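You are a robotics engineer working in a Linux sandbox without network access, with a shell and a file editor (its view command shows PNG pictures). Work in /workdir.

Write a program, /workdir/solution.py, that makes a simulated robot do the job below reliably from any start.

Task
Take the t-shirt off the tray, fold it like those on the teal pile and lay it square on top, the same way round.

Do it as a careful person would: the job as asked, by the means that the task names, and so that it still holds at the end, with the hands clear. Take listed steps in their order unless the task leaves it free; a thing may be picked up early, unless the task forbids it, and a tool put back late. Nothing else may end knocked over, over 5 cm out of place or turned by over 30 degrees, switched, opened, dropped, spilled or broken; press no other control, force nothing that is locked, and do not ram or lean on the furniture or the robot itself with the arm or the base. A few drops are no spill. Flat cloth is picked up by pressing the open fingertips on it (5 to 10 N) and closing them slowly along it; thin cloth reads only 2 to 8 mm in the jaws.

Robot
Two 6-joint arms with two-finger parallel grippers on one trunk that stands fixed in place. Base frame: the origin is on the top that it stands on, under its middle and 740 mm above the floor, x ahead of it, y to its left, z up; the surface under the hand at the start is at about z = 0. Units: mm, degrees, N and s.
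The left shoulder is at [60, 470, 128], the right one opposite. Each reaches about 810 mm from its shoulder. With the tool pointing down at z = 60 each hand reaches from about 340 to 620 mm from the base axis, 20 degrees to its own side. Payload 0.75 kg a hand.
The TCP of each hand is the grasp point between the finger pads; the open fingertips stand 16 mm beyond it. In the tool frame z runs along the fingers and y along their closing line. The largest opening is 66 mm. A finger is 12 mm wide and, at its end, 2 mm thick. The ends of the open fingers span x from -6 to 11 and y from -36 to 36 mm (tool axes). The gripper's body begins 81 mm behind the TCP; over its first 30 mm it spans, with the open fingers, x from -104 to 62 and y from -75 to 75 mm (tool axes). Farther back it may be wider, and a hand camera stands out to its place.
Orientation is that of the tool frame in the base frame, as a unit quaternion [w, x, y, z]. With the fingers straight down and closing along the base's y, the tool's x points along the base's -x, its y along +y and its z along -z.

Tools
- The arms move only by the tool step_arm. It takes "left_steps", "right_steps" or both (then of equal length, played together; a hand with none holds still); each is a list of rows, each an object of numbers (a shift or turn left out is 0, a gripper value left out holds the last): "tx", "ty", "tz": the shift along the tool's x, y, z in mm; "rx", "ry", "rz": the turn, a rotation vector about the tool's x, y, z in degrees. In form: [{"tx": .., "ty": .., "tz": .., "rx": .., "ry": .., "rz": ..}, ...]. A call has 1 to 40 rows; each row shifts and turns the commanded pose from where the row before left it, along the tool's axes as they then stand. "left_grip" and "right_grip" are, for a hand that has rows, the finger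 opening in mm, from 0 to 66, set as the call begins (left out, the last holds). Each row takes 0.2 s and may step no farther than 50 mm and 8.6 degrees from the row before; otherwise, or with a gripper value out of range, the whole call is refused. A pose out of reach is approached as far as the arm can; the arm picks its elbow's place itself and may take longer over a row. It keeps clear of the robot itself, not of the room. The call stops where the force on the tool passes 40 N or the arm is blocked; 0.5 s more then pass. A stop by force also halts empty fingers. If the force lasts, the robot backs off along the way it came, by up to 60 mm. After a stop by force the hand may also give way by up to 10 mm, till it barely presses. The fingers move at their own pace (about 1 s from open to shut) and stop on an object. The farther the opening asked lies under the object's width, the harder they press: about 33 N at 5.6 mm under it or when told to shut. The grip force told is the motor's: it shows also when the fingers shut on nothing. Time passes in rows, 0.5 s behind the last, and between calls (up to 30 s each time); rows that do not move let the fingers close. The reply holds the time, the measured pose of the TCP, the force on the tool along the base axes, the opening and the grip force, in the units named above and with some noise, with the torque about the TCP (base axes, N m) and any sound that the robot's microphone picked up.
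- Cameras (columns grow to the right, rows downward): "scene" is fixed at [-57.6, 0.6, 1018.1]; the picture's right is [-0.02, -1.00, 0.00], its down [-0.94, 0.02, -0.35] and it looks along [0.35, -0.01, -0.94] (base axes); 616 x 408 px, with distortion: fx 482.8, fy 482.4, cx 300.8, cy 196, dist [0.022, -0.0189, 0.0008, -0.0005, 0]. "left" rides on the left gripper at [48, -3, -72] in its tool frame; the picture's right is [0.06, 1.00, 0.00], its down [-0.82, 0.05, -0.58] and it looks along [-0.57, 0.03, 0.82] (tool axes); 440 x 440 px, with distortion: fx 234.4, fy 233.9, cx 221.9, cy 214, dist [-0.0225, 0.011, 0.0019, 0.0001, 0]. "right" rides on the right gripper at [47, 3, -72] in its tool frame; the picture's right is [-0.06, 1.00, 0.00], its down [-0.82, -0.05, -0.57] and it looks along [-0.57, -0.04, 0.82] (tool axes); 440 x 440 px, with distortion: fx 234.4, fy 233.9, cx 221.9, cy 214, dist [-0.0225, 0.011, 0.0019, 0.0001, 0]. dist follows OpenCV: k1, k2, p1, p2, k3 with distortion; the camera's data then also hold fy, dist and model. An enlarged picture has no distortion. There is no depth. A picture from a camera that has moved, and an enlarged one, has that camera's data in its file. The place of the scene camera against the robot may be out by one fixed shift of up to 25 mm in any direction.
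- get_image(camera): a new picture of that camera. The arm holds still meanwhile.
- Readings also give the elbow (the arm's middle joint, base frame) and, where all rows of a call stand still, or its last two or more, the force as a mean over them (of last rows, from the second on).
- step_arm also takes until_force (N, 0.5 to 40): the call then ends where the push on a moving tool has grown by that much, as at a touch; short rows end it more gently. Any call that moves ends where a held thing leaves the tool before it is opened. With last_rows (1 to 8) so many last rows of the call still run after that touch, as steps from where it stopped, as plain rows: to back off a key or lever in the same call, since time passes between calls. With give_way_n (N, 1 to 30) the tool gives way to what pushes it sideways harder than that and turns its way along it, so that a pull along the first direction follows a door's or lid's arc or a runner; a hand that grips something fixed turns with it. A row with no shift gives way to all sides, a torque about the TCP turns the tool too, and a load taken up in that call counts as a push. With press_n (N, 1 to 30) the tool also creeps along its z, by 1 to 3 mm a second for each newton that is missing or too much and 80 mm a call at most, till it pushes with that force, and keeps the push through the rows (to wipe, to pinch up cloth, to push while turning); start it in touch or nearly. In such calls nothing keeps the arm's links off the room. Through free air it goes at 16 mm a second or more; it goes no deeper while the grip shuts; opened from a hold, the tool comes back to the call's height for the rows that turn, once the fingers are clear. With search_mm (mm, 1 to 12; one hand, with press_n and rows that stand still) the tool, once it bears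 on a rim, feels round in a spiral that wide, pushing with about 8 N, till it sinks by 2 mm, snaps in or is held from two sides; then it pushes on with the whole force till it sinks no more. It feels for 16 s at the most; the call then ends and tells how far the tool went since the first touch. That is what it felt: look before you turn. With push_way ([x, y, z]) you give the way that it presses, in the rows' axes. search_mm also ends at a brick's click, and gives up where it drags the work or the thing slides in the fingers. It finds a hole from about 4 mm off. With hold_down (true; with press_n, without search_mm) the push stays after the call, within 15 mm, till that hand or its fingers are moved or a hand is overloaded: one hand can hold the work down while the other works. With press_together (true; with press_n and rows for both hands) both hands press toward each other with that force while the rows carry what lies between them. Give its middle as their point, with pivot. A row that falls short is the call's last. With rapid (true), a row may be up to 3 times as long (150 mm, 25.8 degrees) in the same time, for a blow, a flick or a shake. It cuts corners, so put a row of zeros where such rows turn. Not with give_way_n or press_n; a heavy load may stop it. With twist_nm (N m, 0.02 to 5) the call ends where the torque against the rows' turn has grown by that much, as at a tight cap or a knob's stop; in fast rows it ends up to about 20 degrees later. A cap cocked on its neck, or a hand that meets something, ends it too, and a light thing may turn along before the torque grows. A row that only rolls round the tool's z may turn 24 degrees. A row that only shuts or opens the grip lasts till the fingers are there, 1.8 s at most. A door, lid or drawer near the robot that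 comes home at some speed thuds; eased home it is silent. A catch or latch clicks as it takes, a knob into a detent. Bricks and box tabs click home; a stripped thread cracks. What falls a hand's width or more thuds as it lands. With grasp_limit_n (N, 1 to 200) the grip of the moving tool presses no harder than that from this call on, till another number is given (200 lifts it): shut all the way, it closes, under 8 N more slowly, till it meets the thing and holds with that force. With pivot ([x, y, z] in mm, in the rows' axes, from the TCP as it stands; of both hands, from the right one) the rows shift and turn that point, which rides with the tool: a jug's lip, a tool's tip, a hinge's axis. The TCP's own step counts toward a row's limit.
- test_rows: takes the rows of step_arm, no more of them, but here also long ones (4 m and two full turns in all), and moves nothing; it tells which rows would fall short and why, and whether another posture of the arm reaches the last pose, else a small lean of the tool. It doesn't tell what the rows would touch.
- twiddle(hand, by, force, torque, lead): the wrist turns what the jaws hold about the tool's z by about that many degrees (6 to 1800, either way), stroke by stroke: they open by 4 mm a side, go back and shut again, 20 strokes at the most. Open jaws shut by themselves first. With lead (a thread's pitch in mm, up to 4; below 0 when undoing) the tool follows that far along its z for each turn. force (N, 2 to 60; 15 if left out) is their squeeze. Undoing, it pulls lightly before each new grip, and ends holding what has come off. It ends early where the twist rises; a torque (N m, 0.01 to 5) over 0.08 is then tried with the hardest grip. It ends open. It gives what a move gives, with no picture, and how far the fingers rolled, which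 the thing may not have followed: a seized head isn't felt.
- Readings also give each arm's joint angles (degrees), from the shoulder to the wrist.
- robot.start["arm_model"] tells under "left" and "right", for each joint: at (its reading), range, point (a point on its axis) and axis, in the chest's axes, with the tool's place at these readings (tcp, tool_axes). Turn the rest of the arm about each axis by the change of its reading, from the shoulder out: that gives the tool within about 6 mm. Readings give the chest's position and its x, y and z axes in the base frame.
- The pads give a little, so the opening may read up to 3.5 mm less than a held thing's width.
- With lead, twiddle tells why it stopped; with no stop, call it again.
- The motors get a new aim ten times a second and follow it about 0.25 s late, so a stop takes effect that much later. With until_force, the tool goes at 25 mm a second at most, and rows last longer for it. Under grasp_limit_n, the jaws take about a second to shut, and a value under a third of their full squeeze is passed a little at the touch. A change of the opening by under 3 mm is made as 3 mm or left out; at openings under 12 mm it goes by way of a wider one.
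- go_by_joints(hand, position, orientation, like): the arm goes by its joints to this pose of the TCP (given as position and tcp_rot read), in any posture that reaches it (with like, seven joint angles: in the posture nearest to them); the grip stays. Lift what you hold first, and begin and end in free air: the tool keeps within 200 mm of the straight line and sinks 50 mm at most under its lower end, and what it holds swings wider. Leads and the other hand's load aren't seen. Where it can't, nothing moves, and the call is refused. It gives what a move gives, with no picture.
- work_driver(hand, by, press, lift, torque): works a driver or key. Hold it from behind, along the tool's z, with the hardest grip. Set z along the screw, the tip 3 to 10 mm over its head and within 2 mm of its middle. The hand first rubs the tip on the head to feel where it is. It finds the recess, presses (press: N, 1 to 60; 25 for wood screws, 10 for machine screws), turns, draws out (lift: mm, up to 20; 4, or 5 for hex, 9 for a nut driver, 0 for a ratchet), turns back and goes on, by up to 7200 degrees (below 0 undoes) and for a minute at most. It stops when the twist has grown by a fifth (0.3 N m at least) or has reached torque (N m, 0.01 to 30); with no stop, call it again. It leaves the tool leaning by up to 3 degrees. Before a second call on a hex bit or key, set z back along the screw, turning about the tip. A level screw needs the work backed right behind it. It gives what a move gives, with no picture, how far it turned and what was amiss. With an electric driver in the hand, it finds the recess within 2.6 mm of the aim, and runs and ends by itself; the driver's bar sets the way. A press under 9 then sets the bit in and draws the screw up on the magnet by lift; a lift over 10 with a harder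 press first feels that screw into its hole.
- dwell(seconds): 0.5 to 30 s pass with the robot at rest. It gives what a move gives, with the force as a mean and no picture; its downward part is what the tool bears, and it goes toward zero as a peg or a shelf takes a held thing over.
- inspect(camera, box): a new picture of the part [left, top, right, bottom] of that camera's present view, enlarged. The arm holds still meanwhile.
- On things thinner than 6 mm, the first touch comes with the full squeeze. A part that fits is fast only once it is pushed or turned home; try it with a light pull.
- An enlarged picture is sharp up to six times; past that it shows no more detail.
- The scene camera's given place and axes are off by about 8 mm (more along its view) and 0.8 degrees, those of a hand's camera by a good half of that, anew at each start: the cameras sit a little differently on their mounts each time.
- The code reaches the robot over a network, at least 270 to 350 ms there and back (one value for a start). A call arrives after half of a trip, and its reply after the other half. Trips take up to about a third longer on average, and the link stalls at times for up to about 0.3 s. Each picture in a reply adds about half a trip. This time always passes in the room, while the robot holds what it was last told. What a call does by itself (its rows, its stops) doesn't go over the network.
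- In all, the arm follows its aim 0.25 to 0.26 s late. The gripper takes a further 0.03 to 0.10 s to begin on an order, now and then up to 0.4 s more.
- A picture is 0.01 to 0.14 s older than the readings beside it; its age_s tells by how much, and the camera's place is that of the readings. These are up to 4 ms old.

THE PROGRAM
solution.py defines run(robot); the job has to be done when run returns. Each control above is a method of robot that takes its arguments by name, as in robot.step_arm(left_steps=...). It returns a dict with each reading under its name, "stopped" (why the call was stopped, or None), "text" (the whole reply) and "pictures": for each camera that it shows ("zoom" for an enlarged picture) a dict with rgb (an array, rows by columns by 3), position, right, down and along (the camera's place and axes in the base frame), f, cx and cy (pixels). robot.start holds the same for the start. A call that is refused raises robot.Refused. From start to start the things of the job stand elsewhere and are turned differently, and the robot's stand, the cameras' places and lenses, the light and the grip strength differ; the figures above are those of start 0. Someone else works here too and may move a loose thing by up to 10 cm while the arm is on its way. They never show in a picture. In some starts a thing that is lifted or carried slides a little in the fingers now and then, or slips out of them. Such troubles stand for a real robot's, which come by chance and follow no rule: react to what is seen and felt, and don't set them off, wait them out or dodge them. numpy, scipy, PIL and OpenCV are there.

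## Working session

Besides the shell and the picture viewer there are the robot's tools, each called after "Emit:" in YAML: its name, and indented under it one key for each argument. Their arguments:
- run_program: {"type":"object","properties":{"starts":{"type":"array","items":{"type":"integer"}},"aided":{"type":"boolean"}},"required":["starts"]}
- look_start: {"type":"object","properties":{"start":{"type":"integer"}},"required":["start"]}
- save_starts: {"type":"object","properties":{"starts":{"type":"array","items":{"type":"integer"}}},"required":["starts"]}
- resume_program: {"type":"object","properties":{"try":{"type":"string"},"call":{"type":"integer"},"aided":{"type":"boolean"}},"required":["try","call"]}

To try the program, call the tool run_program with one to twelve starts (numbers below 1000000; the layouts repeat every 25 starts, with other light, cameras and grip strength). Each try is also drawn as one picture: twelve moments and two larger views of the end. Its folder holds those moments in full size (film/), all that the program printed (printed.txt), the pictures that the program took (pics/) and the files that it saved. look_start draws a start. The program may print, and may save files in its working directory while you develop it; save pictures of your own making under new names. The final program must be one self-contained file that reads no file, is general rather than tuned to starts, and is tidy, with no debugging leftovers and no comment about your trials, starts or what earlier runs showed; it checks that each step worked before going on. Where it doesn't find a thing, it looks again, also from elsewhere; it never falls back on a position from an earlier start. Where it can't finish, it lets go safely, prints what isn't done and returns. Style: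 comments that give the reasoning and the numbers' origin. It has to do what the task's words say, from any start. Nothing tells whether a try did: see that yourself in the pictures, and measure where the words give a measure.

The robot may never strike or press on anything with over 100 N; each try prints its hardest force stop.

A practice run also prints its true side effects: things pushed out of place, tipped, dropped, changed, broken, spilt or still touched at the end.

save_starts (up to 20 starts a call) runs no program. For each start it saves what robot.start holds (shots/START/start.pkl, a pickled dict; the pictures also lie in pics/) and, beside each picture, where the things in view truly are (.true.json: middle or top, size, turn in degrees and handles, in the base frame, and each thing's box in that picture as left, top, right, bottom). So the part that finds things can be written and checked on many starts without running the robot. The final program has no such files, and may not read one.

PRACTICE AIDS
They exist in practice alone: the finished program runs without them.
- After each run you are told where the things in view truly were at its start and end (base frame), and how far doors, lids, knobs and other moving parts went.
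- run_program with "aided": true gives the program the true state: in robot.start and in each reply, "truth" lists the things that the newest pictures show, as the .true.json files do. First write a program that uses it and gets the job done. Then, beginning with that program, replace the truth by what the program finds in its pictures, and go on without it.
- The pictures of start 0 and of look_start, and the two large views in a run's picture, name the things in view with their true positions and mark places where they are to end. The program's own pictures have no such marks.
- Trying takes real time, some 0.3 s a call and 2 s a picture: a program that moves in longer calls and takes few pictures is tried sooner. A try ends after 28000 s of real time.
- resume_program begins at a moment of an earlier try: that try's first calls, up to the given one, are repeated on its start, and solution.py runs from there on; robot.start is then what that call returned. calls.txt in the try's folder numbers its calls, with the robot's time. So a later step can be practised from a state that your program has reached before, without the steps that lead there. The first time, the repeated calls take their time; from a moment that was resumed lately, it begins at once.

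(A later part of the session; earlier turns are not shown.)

```bash
cd /workdir; cat dev/job.py
```

```text
from shape import *

PARK = {h: ([300.0, SIDE[h] * 540, 240.0], tool(0)) for h in HANDS}
MIDDLE = -20.0
PILE_LENGTH, PILE_WIDTH, PILE_TOP = 244.0, 215.0, 41.0


def pair(x, y, z, half, tilt=25.0, forward=0.0, **more):
    return {h: ([x, y + SIDE[h] * half, z], tool(-SIDE[h] * 90, tilt, forward)) for h in HANDS} | more


def rectangle(view, mask):
    box = view.xy(cv2.boxPoints(cv2.minAreaRect(view.px(view.outline(mask)).astype(np.float32))))
    a, b = sorted((box[1] - box[0], box[2] - box[1]), key=lambda edge: abs(edge[1]))
    frame = Frame(box.mean(0), wrap(heading(a), 180))
    frame.size, frame.box = np.linalg.norm([a, b], axis=1), box
    return frame


def solid(mask):
    return ndimage.binary_fill_holes(largest(ndimage.binary_closing(ndimage.binary_opening(mask, np.ones((3, 3))), np.ones((5, 5)))))


class Job(Rig):
    pile = None

    def park(self, hands=HANDS, **k):
        self.move({h: (at(self.tip(h), max(self.tip(h)[2], 110)), None) for h in hands}, {h: PARK[h] for h in hands}, **k)

    def cloth(self, view):
        free = view.y < 455
        if self and self.pile:
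            uv = np.abs(self.pile.uv(np.stack([view.x, view.y], -1)))
            free = (uv[..., 0] > PILE_LENGTH / 2 + 40) | (uv[..., 1] > PILE_WIDTH / 2 + 15)
        return solid(view.teal & free)

    def printed(self, view, mask):
        inner = ndimage.binary_erosion(mask, iterations=8)
        return inner & (view.soft[..., 0] > 0.8 * view.soft[..., 1]) & (view.soft[..., 0] > 1.8 * np.median(view.soft[mask][:, 0]))

    def close_on_cloth(self, hands, opening, force=5):
        self.move({"rows": 6}, grip={h: opening for h in hands}, press_n=force)
        self.move({"rows": 6}, grip={h: 0 for h in hands}, press_n=force)
        for h in hands:
            self.adopt(h)
        self.check(hands)

    def check(self, hands=HANDS):
        if any(self.gap(h) < 0.8 for h in hands):
            raise Trouble("no cloth in the fingers")

    def pinch(self, spots, opening=44, floor=0.0, tilt=0.0, hover=70.0):
        rots = {h: pinch_pose(h, xy, yaw, tilt) for h, (xy, yaw) in spots.items()}
        if any(r is None for r in rots.values()):
            raise Trouble("out of reach")
        self.move({h: (at(self.tip(h), max(self.tip(h)[2], hover)), None) for h in spots},
                  {h: (at(spots[h][0], hover), rots[h]) for h in spots},
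                  {h: (at(spots[h][0], floor + 15) - 6 * rots[h][:, 2] * [1, 1, 0], rots[h]) for h in spots} | {"step": 20},
                  grip={h: opening for h in spots})
        self.close_on_cloth(spots, opening)

    def release(self, hands=HANDS, opening=40):
        self.move({"rows": 2}, grip={h: opening for h in hands})

    def find_tray(self):
        view = self.look((40, 560), (-450, 90), z=20)
        r, g, b = np.moveaxis(view.soft, 2, 0)
        wood = np.median(view.soft[(r > 1.25 * b) & view.seen], 0)
        grey = (b / r > 1.22 * wood[2] / wood[0]) & (b > 0.9 * wood[2]) & view.seen
        mask = largest(ndimage.binary_opening(ndimage.binary_fill_holes(grey | view.teal) & (view.x < 515), np.ones((9, 9))))
        tray = rectangle(view, mask)
        show("tray", view, lines=[tray.box])
        note("tray", tray.origin, tray.angle, tray.size)
        return tray

    def slide_tray(self, start, *stops):
        def rim(frame, z):
            return at(frame.xy(0, 3 - start.size[1] / 2), z), tool(frame.angle)
        self.move({"right": rim(start, 90)}, {"right": rim(start, 9), "step": 25}, grip={"right": 40})
        self.move(grip={"right": 0})
        self.move(*[{"right": rim(s, 11)} for s in stops], step=30)
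        self.move(grip={"right": 30})
        self.move({"right": rim(stops[-1], 120)})

    def off_tray(self):
        view = self.look()
        centre = view.points(self.cloth(view)).mean(0)
        show("heap", view, centre)
        self.pinch({"right": (centre - [15, 0], 50)}, opening=60, floor=25, hover=120)
        rot = self.goal["right"][1]
        self.move({"right": (at(centre, 420), rot)}, {"right": ([420, 90, 380], None)}, {"right": ([420, 90, 300], None)},
                  {"right": ([150, 160, 60], None)})
        self.move(grip={"right": 50})
        self.park(["right"])

    def far_end(self, view, mask, direction):
        pts = view.points(mask)
        along = pts @ direction
        end = pts[along > along.max() - 4].mean(0)
        near = pts[np.linalg.norm(pts - end, axis=1) < 45]
        inward = unit(near.mean(0) - end)
        return end + 16 * inward, heading(inward)

    def shake_out(self, view, mask):
        self.pinch({"left": self.far_end(view, mask, unit([270, -70]))})
        rot, length = tool(-50), 535
        self.move({"left": (at(self.tip("left"), 150), None)}, {"left": ([320, 130, length + 25], rot)}, {"rows": 2},
                  {"left": ([320, 100, length - 20], rot)}, {"left": ([320, 200, length - 130], rot)}, {"left": ([320, 400, length - 330], rot)})
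        self.check(["left"])
        view = self.look()
        mask = self.cloth(view)
        spot = self.far_end(view, mask, np.array([0, -1]))
        show("line", view, spot[0])
        self.pinch({"right": spot})

        def spread(x, z, half=243):
            return {h: ([x, SIDE[h] * half, z], tool(-SIDE[h] * 65)) for h in HANDS}

        self.move({"right": (at(self.tip("right"), 120), None)}, spread(420, 390, 238), {"rows": 2}, spread(420, 340), spread(170, 100), spread(150, 30))
        self.check()
        view = self.look()
        mask = self.cloth(view)
        hem = Outline(view, mask).fit(BOTTOM, 8)
        note("diag", matched(hem, "hem"), matched(hem, "hip", 1), matched(hem, "hip", -1), hem.angle)
        if matched(hem, "hem") > 0.55 and max(matched(hem, "hip", s) for s in (1, -1)) > 0.7:
            show("diag", view, lines=[hem.xy(POINTS[SIDES == 1])])
        else:
            spot = self.far_end(view, mask & (view.x > 270), way(42))
            show("diag", view, spot[0])
            self.release(["left"], 50)
            self.pinch({"left": spot})
            self.move({h: (at(self.tip(h), 100), None) for h in HANDS}, spread(400, 430), {"rows": 2}, spread(480, 400), spread(480, 330),
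                      spread(170, 60), spread(130, 14))
        self.release()
        self.park()

    def take_hem(self, hem):
        corners = sorted((hem.xy(LENGTH - 22, s * (HALF - 20)) for s in (1, -1)), key=lambda p: -p[1])
        self.pinch({h: (p, hem.angle + 90) for h, p in zip(HANDS, corners)}, opening=40, tilt=15)
        self.move({h: (at(self.tip(h), 100), None) for h in HANDS})

    def turn_round(self):
        half = HALF - 18

        def lengthwise(y, z):
            return {"left": ([310 + half, y, z], tool(-20)), "right": ([310 - half, y, z], tool(60))}

        self.move(pair(330, 0, 300, half), pair(330, 0, 450, half),
                  {"left": ([310 + half * 0.707, half * 0.707, 450], tool(-55)), "right": ([310 - half * 0.707, -half * 0.707, 450], tool(75))},
                  lengthwise(-40, 400), lengthwise(-60, 230), lengthwise(60, 60), lengthwise(90, 14))
        self.check()
        self.release()
        self.park()
        view = self.look()
        show("turn", view)
        pts = view.points(self.cloth(view))
        spots = {}
        for h, x in zip(HANDS, (310 - half, 310 + half)):
            edge = pts[np.abs(pts[:, 0] - x) < 8, 1]
            spots[h] = np.array([x, edge.max() - 22]), 0
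        self.pinch(spots, opening=40)
        self.move({h: (at(self.tip(h), 120), None) for h in HANDS},
                  {"left": ([310 - half * 0.707, 40 + half * 0.707, 250], tool(-75)), "right": ([310 + half * 0.707, 40 - half * 0.707, 250], tool(55))})

    def lay_out(self):
        half = HALF - 17
        self.move(pair(350, MIDDLE, 300, half), pair(380, MIDDLE, 520, half), {"rows": 2})
        self.check()
        self.move(pair(530, MIDDLE, 490, half), pair(550, MIDDLE, 400, half), pair(480, MIDDLE, 230, half), pair(330, MIDDLE, 80, half, forward=15),
                  pair(120, MIDDLE, 35, half, forward=30), pair(92, MIDDLE, 18, half, forward=30))
        self.check()
        self.release()
        self.move(pair(55, MIDDLE, 20, half, forward=30, step=20))
        self.park()

    def flatten(self):
        for _ in range(6):
            try:
                view = self.look(tiles=2)
                mask = self.cloth(view)
                outline = Outline(view, mask)
                whole, hem = outline.fit(TOP + ("waist", "hip"), 8), outline.fit(BOTTOM, 8)
                face_up = self.printed(view, mask).sum() > 500
                hips = [matched(hem, "hip", s) for s in (1, -1)]
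                note("flatten", mask.sum(), "whole", whole.score, whole.origin, whole.angle, "hem", matched(hem, "hem"), hips, hem.angle, "print", self.printed(view, mask).sum())
                show("state", view, lines=[f.xy(POINTS[SIDES == s]) for f in (whole if whole.score > 0.6 else hem,) for s in (1, -1)])
                if whole.score > 0.7 and not face_up and abs(wrap(whole.angle - 180)) < 12:
                    return view, mask, whole
                if whole.score > 0.6 or matched(hem, "hem") > 0.55 and max(hips) > 0.7:
                    if whole.score > 0.6 and abs(wrap(hem.angle - whole.angle)) > 20:
                        hem = whole
                    self.take_hem(hem)
                    if whole.score > 0.6 and face_up == (abs(wrap(whole.angle)) > 90):
                        self.turn_round()
                    self.lay_out()
                else:
                    self.shake_out(view, mask)
            except Trouble as trouble:
                note("TROUBLE", trouble)
                self.release()
                self.park()
        raise Trouble("the shirt would not lie flat")

    def fold_side(self, own, view, mask, shirt):
        s, cross = SIDE[own], OTHER[own]
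        uv = shirt.uv(view.points(mask)) * [1, -s]
        sleeve = uv[(uv[:, 0] > 70) & (uv[:, 0] < 170)]
        tip = sleeve[sleeve[:, 1] > sleeve[:, 1].max() - 14].mean(0) - [0, 9]
        end = uv[(uv[:, 1] > 120) & (uv[:, 1] < 150), 0].max()
        edge = uv[np.abs(uv[:, 0] - (end - 32)) < 10, 1].max()
        held = {own: tip, cross: np.array([end - 30, edge - 11])}
        line = {own: 103.0, cross: 88.0}
        pull = {own: -4, cross: 6}
        note("side", own, held)
        self.pinch({own: (shirt.xy(held[own] * [1, -s]), shirt.angle + 90), cross: (shirt.xy(held[cross] * [1, -s]), s * 120)}, opening=34, tilt=30)
        legs = []
        for share in np.linspace(0, 1, 7)[1:]:
            leg = {}
            for h, (u, v) in held.items():
                radius = v - line[h]
                xy = shirt.xy(u + pull[h], -s * (line[h] + radius * np.cos(np.pi * share)))
                z = 12 + 10 * share + 0.75 * radius * np.sin(np.pi * share)
                leg[h] = at(xy, z), tool(-s * 90, 30 * (1 - share)) if h == own else tool(s * (120 + 30 * share), 35)
            legs.append(leg)
        self.move(*legs, step=30)
        self.check()
        self.release(opening=30)
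        self.park()

    def survey_pile(self, z=PILE_TOP):
        cams = []
        for x, tilt in ((190, 8), (250, 30)):
            self.move({"left": ([x, 570, 300], tool(15, tilt))}, {"rows": 2}, grip={"left": 66})
            cams.append(self.hand_picture("left"))
        view = View(cams, z, (60, 620), (330, 850), self.white)
        pile = rectangle(view, solid(view.teal))
        show("survey", view, lines=[pile.box])
        note("pile", pile.origin, pile.angle, pile.size)
        return pile

    def push_pile(self, pile, goal):
        s = np.sign(goal[1] - pile.origin[1])
        rot = tool(pile.angle + s * 90, 22)
        start, behind = pile.xy(0, -s * (PILE_WIDTH / 2 + 35)), goal + pile.xy(0, -s * (PILE_WIDTH / 2 + 2)) - pile.origin
        touch = pile.xy(0, -s * (PILE_WIDTH / 2 + 2))
        self.move({"left": (at(start, 170), rot)}, {"left": (at(start, 17), rot), "step": 25}, {"left": (at(touch, 17), rot), "step": 15},
                  {"left": (at(behind, 17), rot), "step": 18}, {"left": (at(behind - [0, s * 30], 22), rot)}, {"left": (at(behind - [0, s * 35], 170), rot)},
                  grip={"left": 66})
        self.pile = Frame(goal, pile.angle)

    def locate_pile(self):
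        x, y = self.pile.origin
        view = self.look((x - 190, x + 190), (y - 120, y + 170), z=PILE_TOP - 4)
        found = rectangle(view, solid(view.teal))
        self.pile = Frame(found.xy((found.size - [PILE_LENGTH, PILE_WIDTH]) / 2), found.angle)
        show("pile", view, self.pile.origin, lines=[found.box])
        note("pile here", self.pile.origin, self.pile.angle, found.size)

    def halve(self, view, mask, shirt):
        half = 57
        uv = shirt.uv(view.points(mask))
        spots = {}
        for h in HANDS:
            v = -SIDE[h] * half
            spots[h] = shirt.xy(uv[np.abs(uv[:, 1] - v) < 8, 0].max() - 22, v), 90
        self.pinch(spots, opening=40, tilt=36)
        y = shirt.xy(LENGTH, 0)[1]
        self.move(pair(90, y, 60, half, 36), pair(105, y, 230, half, 36), step=35)
        self.check()
        view = self.look()
        top = Outline(view, self.cloth(view)).fit(("collar",), 5)
        pts = view.points(self.cloth(view))
        far = pts[:, 0].max()
        across = pts[(pts[:, 0] > far - 90) & (pts[:, 0] < far - 45), 1]
        x, y = far - 46, (across.max() + across.min()) / 2
        show("drag", view, [far, y], top.origin)
        self.move(pair(x - 200, y, 210, half, 36), pair(x - 110, y, 150, half, 36), pair(x - 30, y, 70, half, 36), pair(x, y, 30, half + 4, 36), step=35)
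        self.check()
        self.release(opening=54)
        self.close_on_cloth(HANDS, 54, 7)
        self.move(pair(x - 10, y, 80, half, 36), pair(x - 60, y, 200, half, 36), pair(x - 40, y, 270, half, 36), step=30)
        self.check()

    def place(self):
        half = 57
        x, y = self.pile.origin

        def over(dx, dz, forward=0.0, **more):
            return {h: (at(self.pile.xy(dx, SIDE[h] * half), PILE_TOP + dz), tool(-SIDE[h] * 90, 36, forward)) for h in HANDS} | more

        self.move(over(110, 235), over(135, 185), over(50, 120, 15), over(-35, 60, 30), over(-66, 28, 35), step=25)
        self.check()
        self.release()
        self.move(over(-110, 34, 35), over(-125, 100, 20), step=20)
        self.park()
```

View /workdir/start0/pics/000_scene.png

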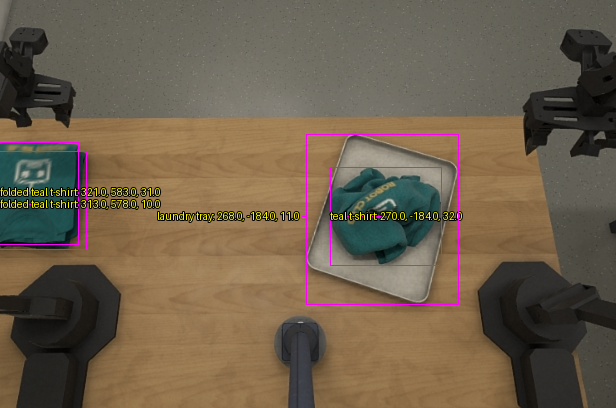

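```bash
cd /workdir; cat dev/sheet.py dev/crop.py dev/pv.py; ls runs | tail -10; ls runs/021_start0 runs/021_start0/dbg; python3 dev/sheet.py 021 'dbg/*state' 225
```

```text
import sys,glob,cv2,numpy as np,os
pat=sys.argv[2] if len(sys.argv)>2 else '*'
H=int(sys.argv[3]) if len(sys.argv)>3 else 400
fs=[]
for r in sys.argv[1].split(','):
  for run in sorted(glob.glob(f'/workdir/runs/{r}*' if '_' not in r else f'/workdir/runs/{r}')):
    fs+=sorted(set(f for p in pat.split(',') for f in glob.glob(f'{run}/{p}.png' if '/' in p else f'{run}/pics/{p}.png')))
fs=[f for f in fs if not os.path.basename(f).startswith('000_')]
rows=[];cur=[];w=0
for f in fs:
    im=cv2.imread(f); im=cv2.resize(im,(int(im.shape[1]*H/im.shape[0]),H),interpolation=cv2.INTER_AREA)
    im=cv2.convertScaleAbs(im,alpha=min(1.6,135/np.percentile(im,70)))
    cv2.putText(im,f.split('start')[1].split('/')[0]+':'+os.path.basename(f)[:-4],(4,16),0,.55,(0,255,255),2)
    if w+im.shape[1]>1850: rows.append(cur);cur=[];w=0
    cur.append(im);w+=im.shape[1]
rows.append(cur); rows=[np.hstack(r) for r in rows]; W=max(r.shape[1] for r in rows)
cv2.imwrite('/workdir/v.png',np.vstack([np.pad(r,((0,0),(0,W-r.shape[1]),(0,0))) for r in rows]))
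import sys,glob,cv2,numpy as np,os,pickle
# crop.py runs patterns height x0 x1 y0 y1
H=int(sys.argv[3]); x0,x1,y0,y1=map(int,sys.argv[4:8]); ims=[]
for r in sys.argv[1].split(','):
  for run in sorted(glob.glob(f'/workdir/runs/{r}*' if '_' not in r else f'/workdir/runs/{r}')):
    for f in sorted(set(f for p in sys.argv[2].split(',') for f in glob.glob(f'{run}/dbg/{p}.png'))):
        d=pickle.load(open(f[:-3]+'pkl','rb')); im=cv2.imread(f)
        im=cv2.warpAffine(im,np.float32([[1,0,y1-d['y0']],[0,1,x1-d['x0']]]),(y1-y0,x1-x0))
        im=cv2.resize(im,(int(im.shape[1]*H/im.shape[0]),H),interpolation=cv2.INTER_AREA); im=cv2.convertScaleAbs(im,alpha=1.45)
        cv2.putText(im,f.split('start')[1].split('/')[0]+':'+os.path.basename(f)[:-4],(2,14),0,.5,(0,0,255),2); ims.append(im)
n=max(1,min(len(ims),1850//ims[0].shape[1])); ims+=[ims[0]*0]*(-len(ims)%n)
cv2.imwrite('/workdir/v.png',np.vstack([np.hstack(ims[i:i+n]) for i in range(0,len(ims),n)]))
import sys; sys.path.insert(0,'/workdir/dev')
import pickle
from job import *
np.set_printoptions(precision=1,suppress=True,linewidth=200)
def load(p):
    d=pickle.load(open(p,'rb')); v=View.__new__(View); v.x0,v.y0=d['x0'],d['y0']; v.rgb=d['rgb'].astype(np.float32)/d['scale']
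    h,w=v.rgb.shape[:2]; v.x,v.y=np.meshgrid(v.x0-np.arange(h),v.y0-np.arange(w),indexing='ij'); v.seen=d['rgb'].max(2)>0
    v.classify(); v.d=d; return v
019_start22
020_start22
021_start0
021_start1
021_start13
021_start15
021_start18
021_start3
021_start7
021_start9
runs/021_start0:
calls.txt
dbg
film
film.png
log.txt
pics
printed.txt
solution.py
st_103.pkl
st_110.pkl
st_38.pkl
st_70.pkl
st_84.pkl
st_88.pkl
st_98.pkl

runs/021_start0/dbg:
023_survey.pkl
023_survey.png
025_heap.pkl
025_heap.png
032_tray.pkl
032_tray.png
040_state.pkl
040_state.png
045_line.pkl
045_line.png
050_diag.pkl
050_diag.png
059_state.pkl
059_state.png
070_state.pkl
070_state.png
077_side.pkl
077_side.png
084_side.pkl
084_side.png
088_pile.pkl
088_pile.png
093_drag.pkl
093_drag.png
103_placed.pkl
103_placed.png
109_survey.pkl
109_survey.png
```

View /workdir/v.png

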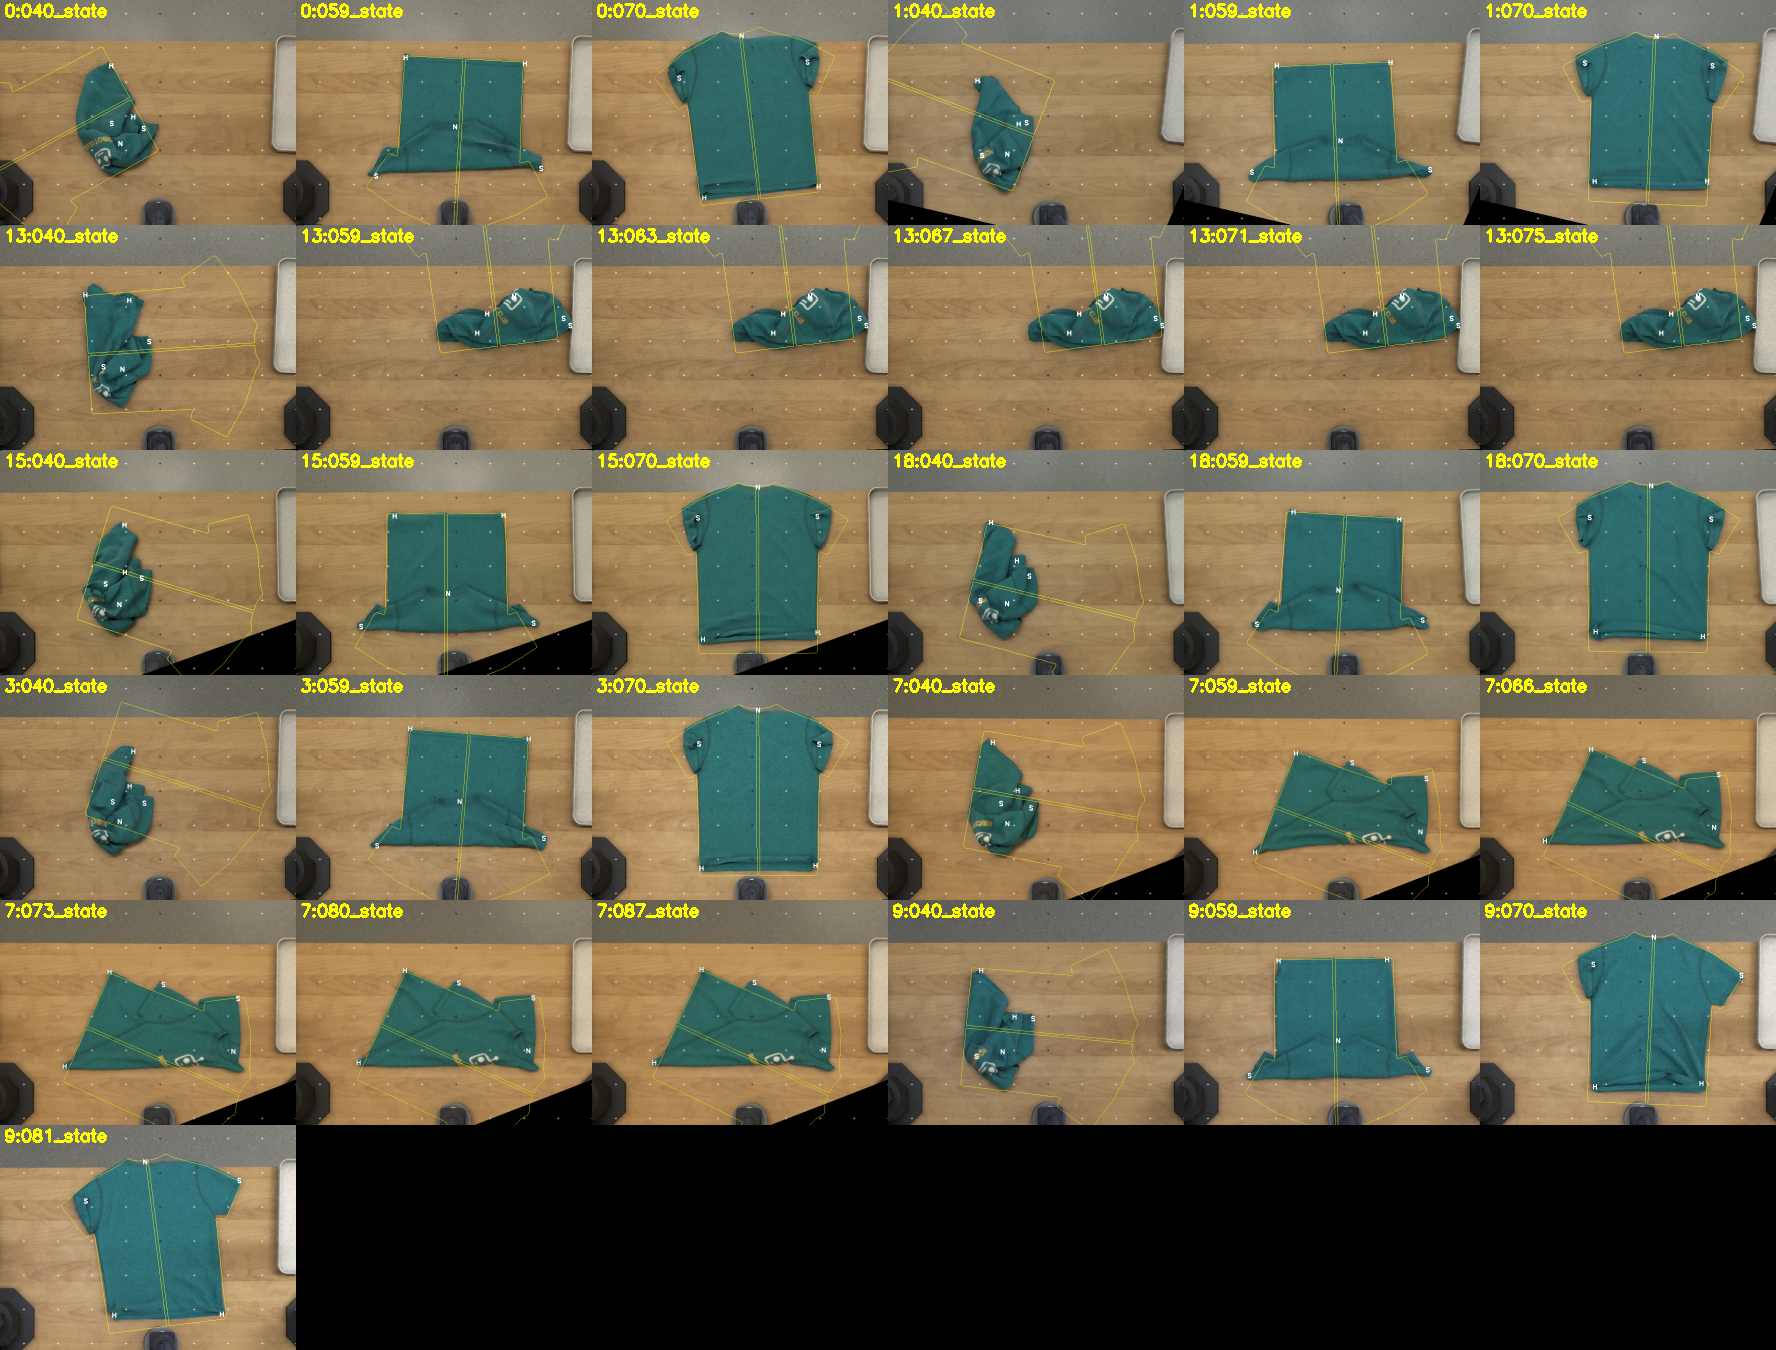

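```bash
cd /workdir; python3 dev/crop.py 021 '*side,*070_state' 400 20 590 -270 240; grep -v '^\[.*\]    ' runs/021_start0/log.txt | cut -c1-260 | tail -32
```

```text
[18 19s 18r] calibration [0.6 1.3 0.6 0.2 0.3 0.8 0.8 1.5 0.6 2.3 0.1 0.3]
[23 28s 25r] pile [312.9 575.5] -1.185266995575418 [227.4 197.8]
[32 58s 247r] tray [ 273.3 -179.6] -19.198851587637392 [334.  262.9]
[38 72s 263r] CK tray call 38 {'own_corners': [[297, 79, 2], [447, 144, 13], [278, 142, 15], [263, 48, 1]], 'neck': [219, 117, 7], 'lies_open': 0.28, 'top_z': 84}
[40 72s 265r] flatten 44946 whole 0.2030691581234194 [137.9  70.1] 48.96403619927939 hem 0.4023797912592284 [np.float64(0.0), np.float64(0.7051496660445722)] -61.71072204692642 print 0
[50 108s 481r] diag 0.9570818015931696 0.3581841479641703 0.0 -175.98320793308145
[59 133s 673r] flatten 122738 whole 0.5233764806226036 [-28.5  -3.2] -2.2117260896562243 hem 0.9863298806759943 [np.float64(0.9900782377734869), np.float64(0.9905035198234746)] -3.1070505408397247 print 0
[70 162s 793r] flatten 171617 whole 0.7563796689419243 [556.5  35.4] -173.40035378285836 hem 0.9491577032139663 [np.float64(0.9215339128344077), np.float64(0.9077528010261491)] -173.48303585688006 print 0
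[70 162s 793r] CK flat call 70 {'own_corners': [[92, -195, 14], [60, 141, 21], [411, 214, 20], [458, -163, 20]], 'neck': [535, 31, -16], 'lies_open': 0.95, 'top_z': 32}
[70 162s 793r] side left {'left': array([112.5, 206. ]), 'right': array([457.8, 165.6])}
[77 188s 882r] side right {'right': array([113.1, 196.3]), 'left': array([460.6, 163. ])}
[84 218s 1032r] CK sides call 84 {'own_corners': [[64, -38, 33], [66, -8, 11], [413, 16, 17], [434, 16, 31]], 'neck': [519, 34, 2], 'lies_open': 0.45, 'top_z': 43}
[88 233s 1047r] pile here [316.  239.4] 1.2060491623666678 [240.1 210.6]
[88 233s 1047r] [{'name': 'folded teal t-shirt', 'centre': [319.0, 239.0, 31.0], 'size': [215.0, 244.0, 21.0], 'yaw': 94.0, 'tilt': 0, 'foot_top_z': [21.0, 41.0]}, {'name': 'folded teal t-shirt', 'centre': [308.0, 243.0, 10.0], 'size': [215.0, 244.0, 21.0], 'y
[88 233s 1047r] CK pile call 88 {'own_corners': [[64, -38, 33], [66, -8, 11], [413, 16, 17], [434, 16, 31]], 'neck': [519, 34, 2], 'lies_open': 0.45, 'top_z': 43}
[98 269s 1224r] CK half call 98 {'own_corners': [[418, 20, 241], [404, 34, 266], [402, 20, 179], [396, 23, 203]], 'neck': [438, 13, 251], 'lies_open': 0.1, 'top_z': 288}
[103 284s 1285r] CK placed call 103 {'own_corners': [[255, 233, 79], [223, 252, 57], [317, 242, 76], [299, 246, 61]], 'neck': [249, 229, 84], 'lies_open': 0.22, 'top_z': 98}
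[109 301s 1327r] pile [307.8 549.8] -4.653353301512041 [236.4 192.4]
[110 304s 1328r] CK back call 110 {'own_corners': [[254, 557, 78], [224, 582, 55], [317, 559, 76], [299, 565, 61]], 'neck': [246, 555, 83], 'lies_open': 0.23, 'top_z': 98}
```

View /workdir/v.png

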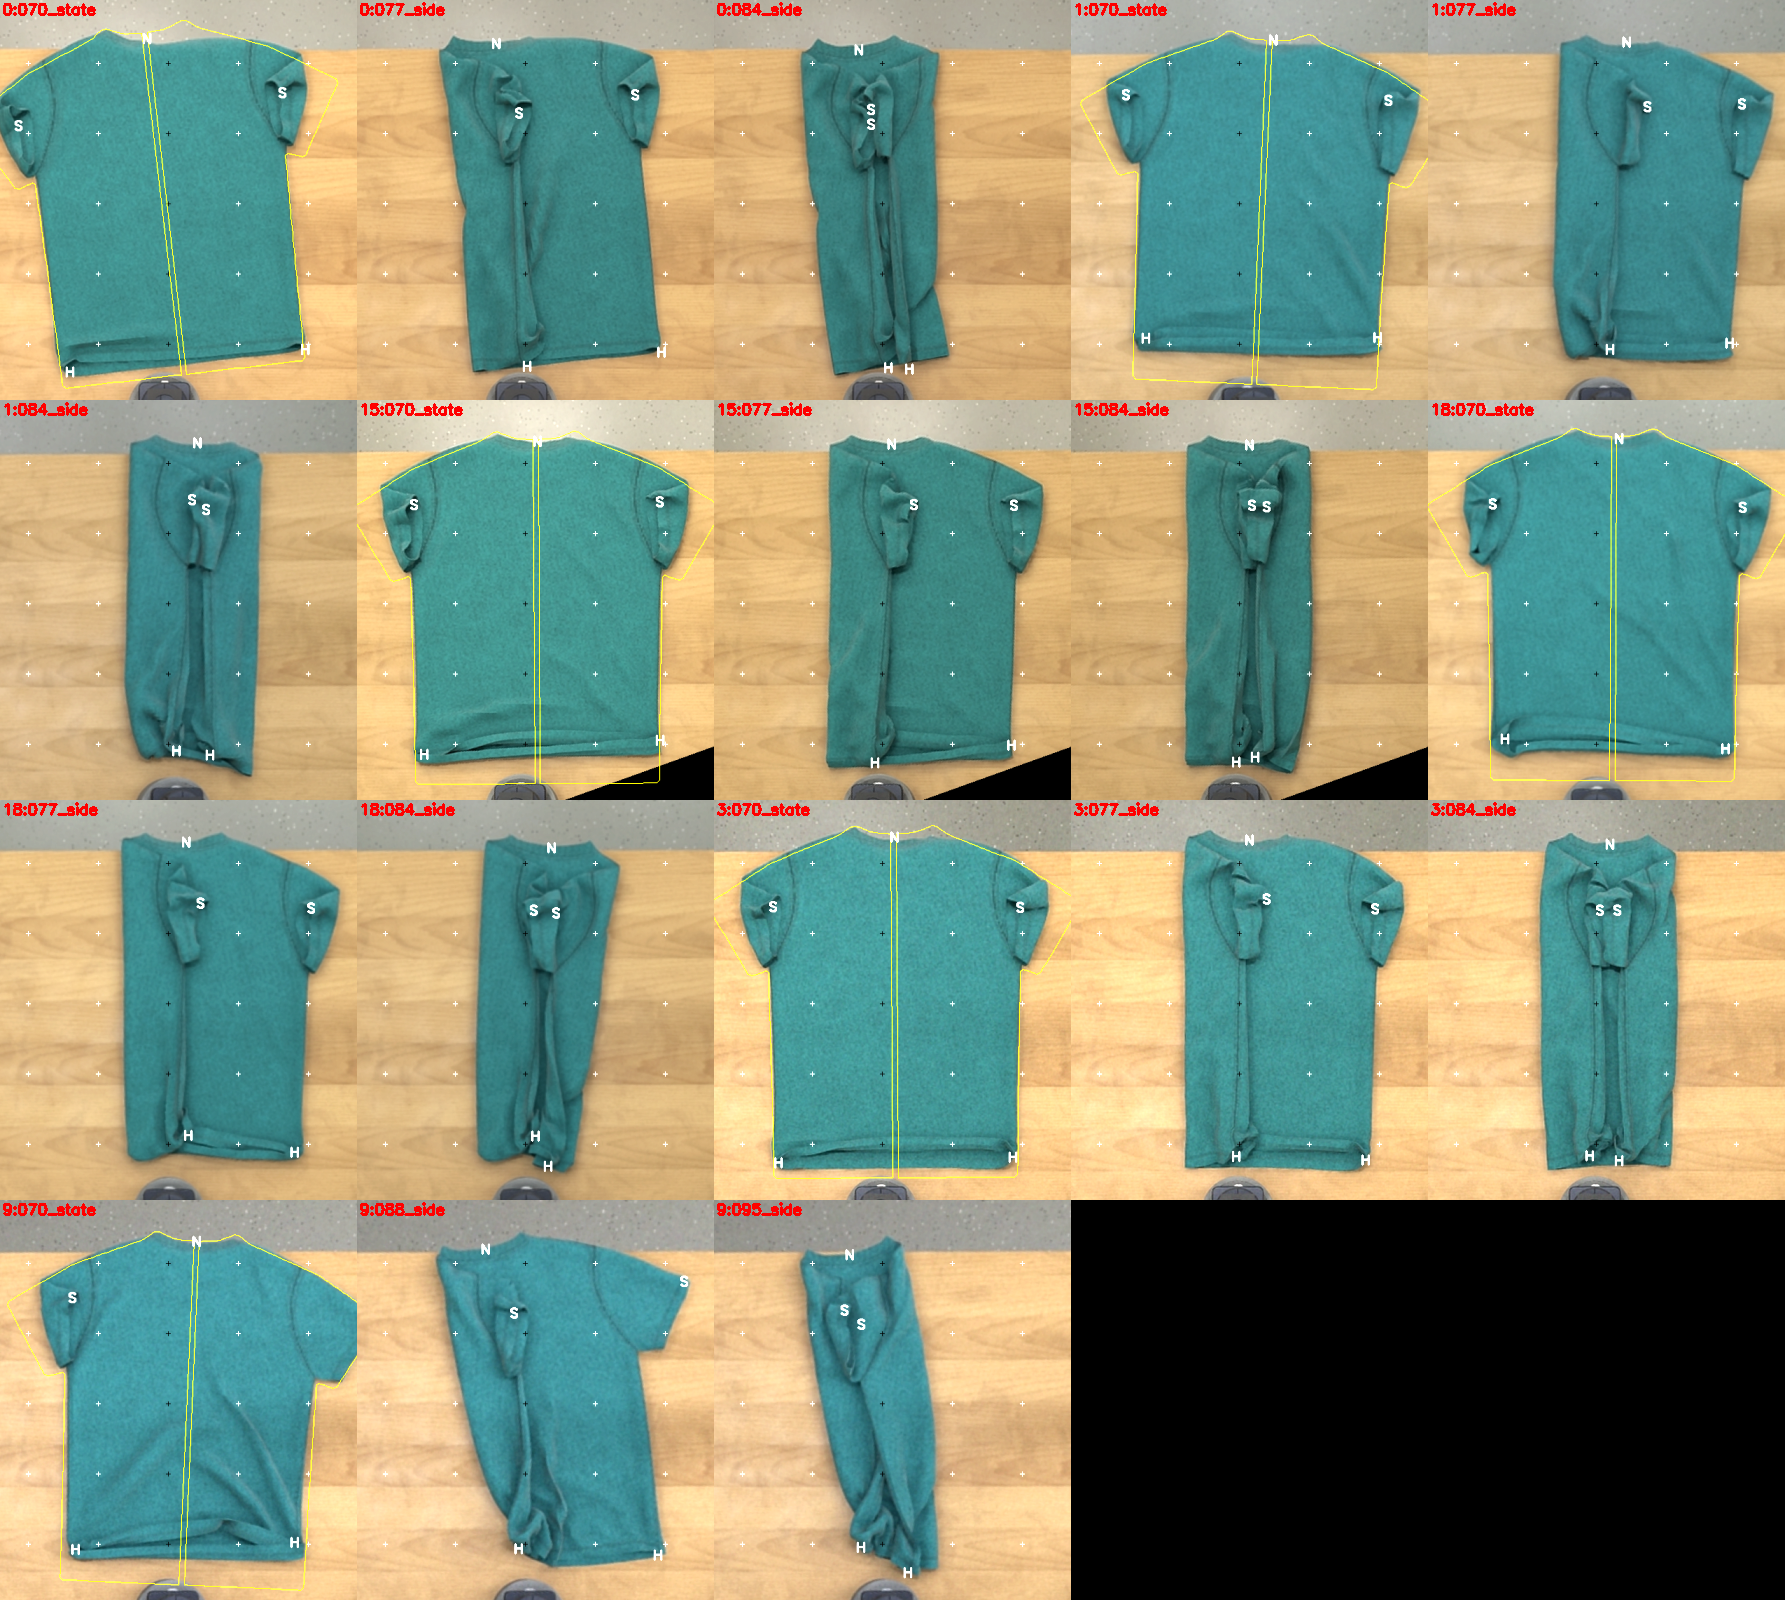

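```bash
cd /workdir; for s in 0 3 9; do grep -A4 'CK sides' runs/021_start$s/log.txt | cut -c1-330; done; sed -n '/CK flat/,/CK sides/p' runs/021_start3/log.txt | cut -c1-200; tail -12 runs/021_start0/log.txt | cut -c1-200; cat shots/0/pics/000_scene.true.json 2>/dev/null | head -c 2500; ls shots/0 shots/0/pics
```

```text
[84 218s 1032r] CK sides call 84 {'own_corners': [[64, -38, 33], [66, -8, 11], [413, 16, 17], [434, 16, 31]], 'neck': [519, 34, 2], 'lies_open': 0.45, 'top_z': 43}
[85 227s 1041r]    l [312.6 396.9  13.2] F[6.3 3.6 0.8] g66.1/0
[86 230s 1044r]    l [310.3 375.3 154.9] F[ 0.7 -0.8 -4.1] g66.1/0
[87 233s 1046r]    l [299.  536.7 232.7] F[-4.2 -2.2 -5.2] g66.1/0
[88 233s 1047r] pile here [316.  239.4] 1.2060491623666678 [240.1 210.6]
[84 218s 1041r] CK sides call 84 {'own_corners': [[76, -32, 27], [83, 10, 15], [433, -30, 11], [433, -5, 40]], 'neck': [527, -19, 0], 'lies_open': 0.48, 'top_z': 40}
[85 228s 1049r]    l [312.3 422.5  15.4] F[-3.  -1.1  0.3] g66.0/0 stops so far: 1, the hardest at 40 N stopped in row 40 (left hand): the force on the tool passed its limit at 40 N (the readings are from after the stop); the commanded pose is now the measured one
[95 268s 1226r] CK sides call 95 {'own_corners': [[59, -36, 26], [95, 31, 7], [413, 30, 23], [433, 54, 24]], 'neck': [512, 47, 2], 'lies_open': 0.36, 'top_z': 45}
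[96 278s 1234r]    l [313.2 411.8  15.3] F[-2.4 -1.5 -1. ] g66.0/0 stops so far: 1, the hardest at 40 N stopped in row 40 (left hand): the force on the tool passed its limit at 40 N (the readings are from after the stop); the commanded pose is now the measured one
[70 166s 835r] CK flat call 70 {'own_corners': [[81, -186, 24], [73, 149, 18], [438, 156, 9], [437, -197, 30]], 'neck': [537, -17, -12], 'lies_open': 0.93, 'top_z': 30}
[70 166s 835r] side left {'left': array([112.9, 200.9]), 'right': array([459. , 164.1])}
[71 173s 840r]    l [440.6 187.8  13.4] F[ 1.4 -0.7  3.2] g34.0/0 r [ 96.5 140.5  11.9] F[0.9 2.9 7.9] g34.3/0
[72 175s 854r]    l [442.6 185.6   9.4] F[-3.2  4.3  9.2] g34.0/0 r [ 96.5 140.6  11.9] F[ 1.2  2.5 10.1] g34.3/0
[73 182s 890r]    l [442.8 184.3   9.5] F[-1.2  2.1  9.4] g5.1/8 r [ 96.  141.   12.1] F[0.7 7.5 8.9] g1.6/31
[74 185s 911r]    l [441.6  -8.   12.9] F[-9.1 11.4  1.8] g4.8/7 r [92.4 -8.9 21.8] F[0.8 2.1 2.6] g1.6/31
[75 187s 923r]    l [443.6  -8.5  12.5] F[-9.5 12.2 -0.5] g29.9/0 r [92.6 -9.7 20.1] F[-0.9 -1.2  1.7] g29.7/0
[76 193s 938r]    l [301.8 537.8 228.5] F[ 0.1  0.2 -4.4] g29.9/0 r [ 301.  -537.2  237.5] F[-5.3  1.7 -4.8] g29.7/0
[77 193s 939r] side right {'right': array([117.1, 199.5]), 'left': array([462.9, 155.9])}
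[78 199s 947r]    l [  92.4 -168.5   10.5] F[ 0.6 -3.4  3. ] g33.8/0 r [ 441.7 -219.2   16.7] F[2.  0.9 3.3] g33.6/0
[79 201s 961r]    l [  92.2 -172.     8.9] F[-0.9 11.2  6.6] g33.8/0 r [ 443.9 -215.8   11.1] F[-1.1 -2.2  8.7] g33.6/0
[80 208s 999r]    l [  91.5 -175.7    8.8] F[-0.8  9.6  9. ] g3.7/5 r [ 445.  -214.3   10.6] F[ 2.3 -0.3  8.1] g4.6/5
[81 211s 1017r]    l [ 84.1 -38.8  14.7] F[ 0.9 -4.1  2.9] g3.2/5 r [437.3 -27.8  15.4] F[-11.1 -13.5   4.2] g4.1/4
[82 213s 1029r]    l [ 84.1 -37.7  13.9] F[-1.   0.5  1.8] g30.4/0 r [439.2 -25.7  14.8] F[-2.1 -2.5  2.7] g30.1/0
[83 218s 1040r]    l [296.5 536.1 234.1] F[-4.4 -2.7 -6.1] g30.4/0 r [ 300.1 -536.9  230.4] F[ 1.7  0.3 -4.4] g30.1/0
[84 218s 1041r] CK sides call 84 {'own_corners': [[76, -32, 27], [83, 10, 15], [433, -30, 11], [433, -5, 40]], 'neck': [527, -19, 0], 'lies_open': 0.48, 'top_z': 40}
[99 275s 1260r]    l [249.4 292.6  63.5] F[ 7.  -0.6  0.8] g3.8/33 r [268.2 178.4  64. ] F[ 7.8 10.5  8.6] g6.1/22
[100 277s 1270r]    l [247.9 293.1  62.1] F[5.7 0.5 0. ] g40.0/0 r [252.4 183.4  66.3] F[ 0.6 10.1 10.1] g38.9/0
[101 279s 1282r]    l [187.7 293.3 128.6] F[-0.2 -2.4 -4.5] g40.0/0 r [188.  175.6  93.6] F[-0.8 -2.  -4.7] g40.0/0
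[102 284s 1284r]    l [297.2 535.1 232.2] F[-4.8 -2.2 -4.4] g40.0/0 r [ 300.1 -538.   229.3] F[-4.8  1.3 -4.7] g40.0/0
[103 284s 1285r] CK placed call 103 {'own_corners': [[255, 233, 79], [223, 252, 57], [317, 242, 76], [299, 246, 61]], 'neck': [249, 229, 84], 'lies_open': 0.22, 'top_z': 98}
[104 293s 1313r]    l [313.7 426.4   6.9] F[ 6.1 -5.  -1.5] g65.8/0
[105 295s 1323r]    l [314.6 430.7 154.8] F[-0.8 -0.1 -4.4] g65.8/0
[106 299s 1324r]    l [188.6 565.3 293.6] F[-1.6 -3.6 -6. ] g65.8/0
[108 301s 1326r]    l [249.2 567.3 294.7] F[2.  1.4 4.3] g65.8/0
[109 301s 1327r] pile [307.8 549.8] -4.653353301512041 [236.4 192.4]
[110 304s 1328r]    l [298.7 537.1 232. ] F[-4.5 -0.5 -5.6] g65.8/0
[110 304s 1328r] CK back call 110 {'own_corners': [[254, 557, 78], [224, 582, 55], [317, 559, 76], [299, 565, 61]], 'neck': [246, 555, 83], 'lies_open': 0.23, 'top_z': 98}
{"time_s": 0.0, "things": [{"name": "teal t-shirt", "centre": [270.0, -184.0, 32.0], "corners": [[354.0, -271.0, 14.0], [292.0, -67.0, 26.0], [158.0, -168.0, 6.0], [294.0, -312.0, 11.0]], "top_z": 97.0, "own_corners": [[349.0, -265.0, 6.0], [291.0, -127.0, 5.0], [286.0, -146.0, 24.0], [277.0, -273.0, 5.0]], "lies_open": 0.21, "neck": [213.0, -143.0, 9.0], "box": [330, 167, 441, 265]}, {"name": "folded teal t-shirt", "centre": [321.0, 583.0, 31.0], "size": [215.0, 244.0, 21.0], "yaw": 91.0, "tilt": 0, "foot_top_z": [21.0, 41.0], "box": [-19, 142, 78, 244]}, {"name": "folded teal t-shirt", "centre": [313.0, 578.0, 10.0], "size": [215.0, 244.0, 21.0], "yaw": 89.0, "tilt": 0, "foot_top_z": [-2.0, 22.0], "box": [-19, 151, 86, 249]}, {"name": "laundry tray", "centre": [268.0, -184.0, 11.0], "size": [260.0, 330.0, 22.0], "yaw": 71.0, "tilt": 0, "foot_top_z": [0.0, 22.0], "box": [306, 134, 458, 304]}]}shots/0:
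pics
start.pkl

shots/0/pics:
000_left.json
000_left.png
000_left.true.json
000_right.json
000_right.png
000_right.true.json
000_scene.json
000_scene.png
000_scene.true.json
```

```bash
cd /workdir; python3 - <<'E'
import cv2,numpy as np,glob
fs=['runs/021_start0/dbg/023_survey.png','runs/021_start0/dbg/088_pile.png','runs/021_start0/dbg/103_placed.png','runs/021_start0/dbg/109_survey.png']
ims=[cv2.imread(f) for f in fs]; H=460
cv2.imwrite('v.png',np.hstack([cv2.convertScaleAbs(cv2.resize(i,(int(i.shape[1]*H/i.shape[0]),H)),alpha=1.4) for i in ims]))
E
```

```text
(no output)
```

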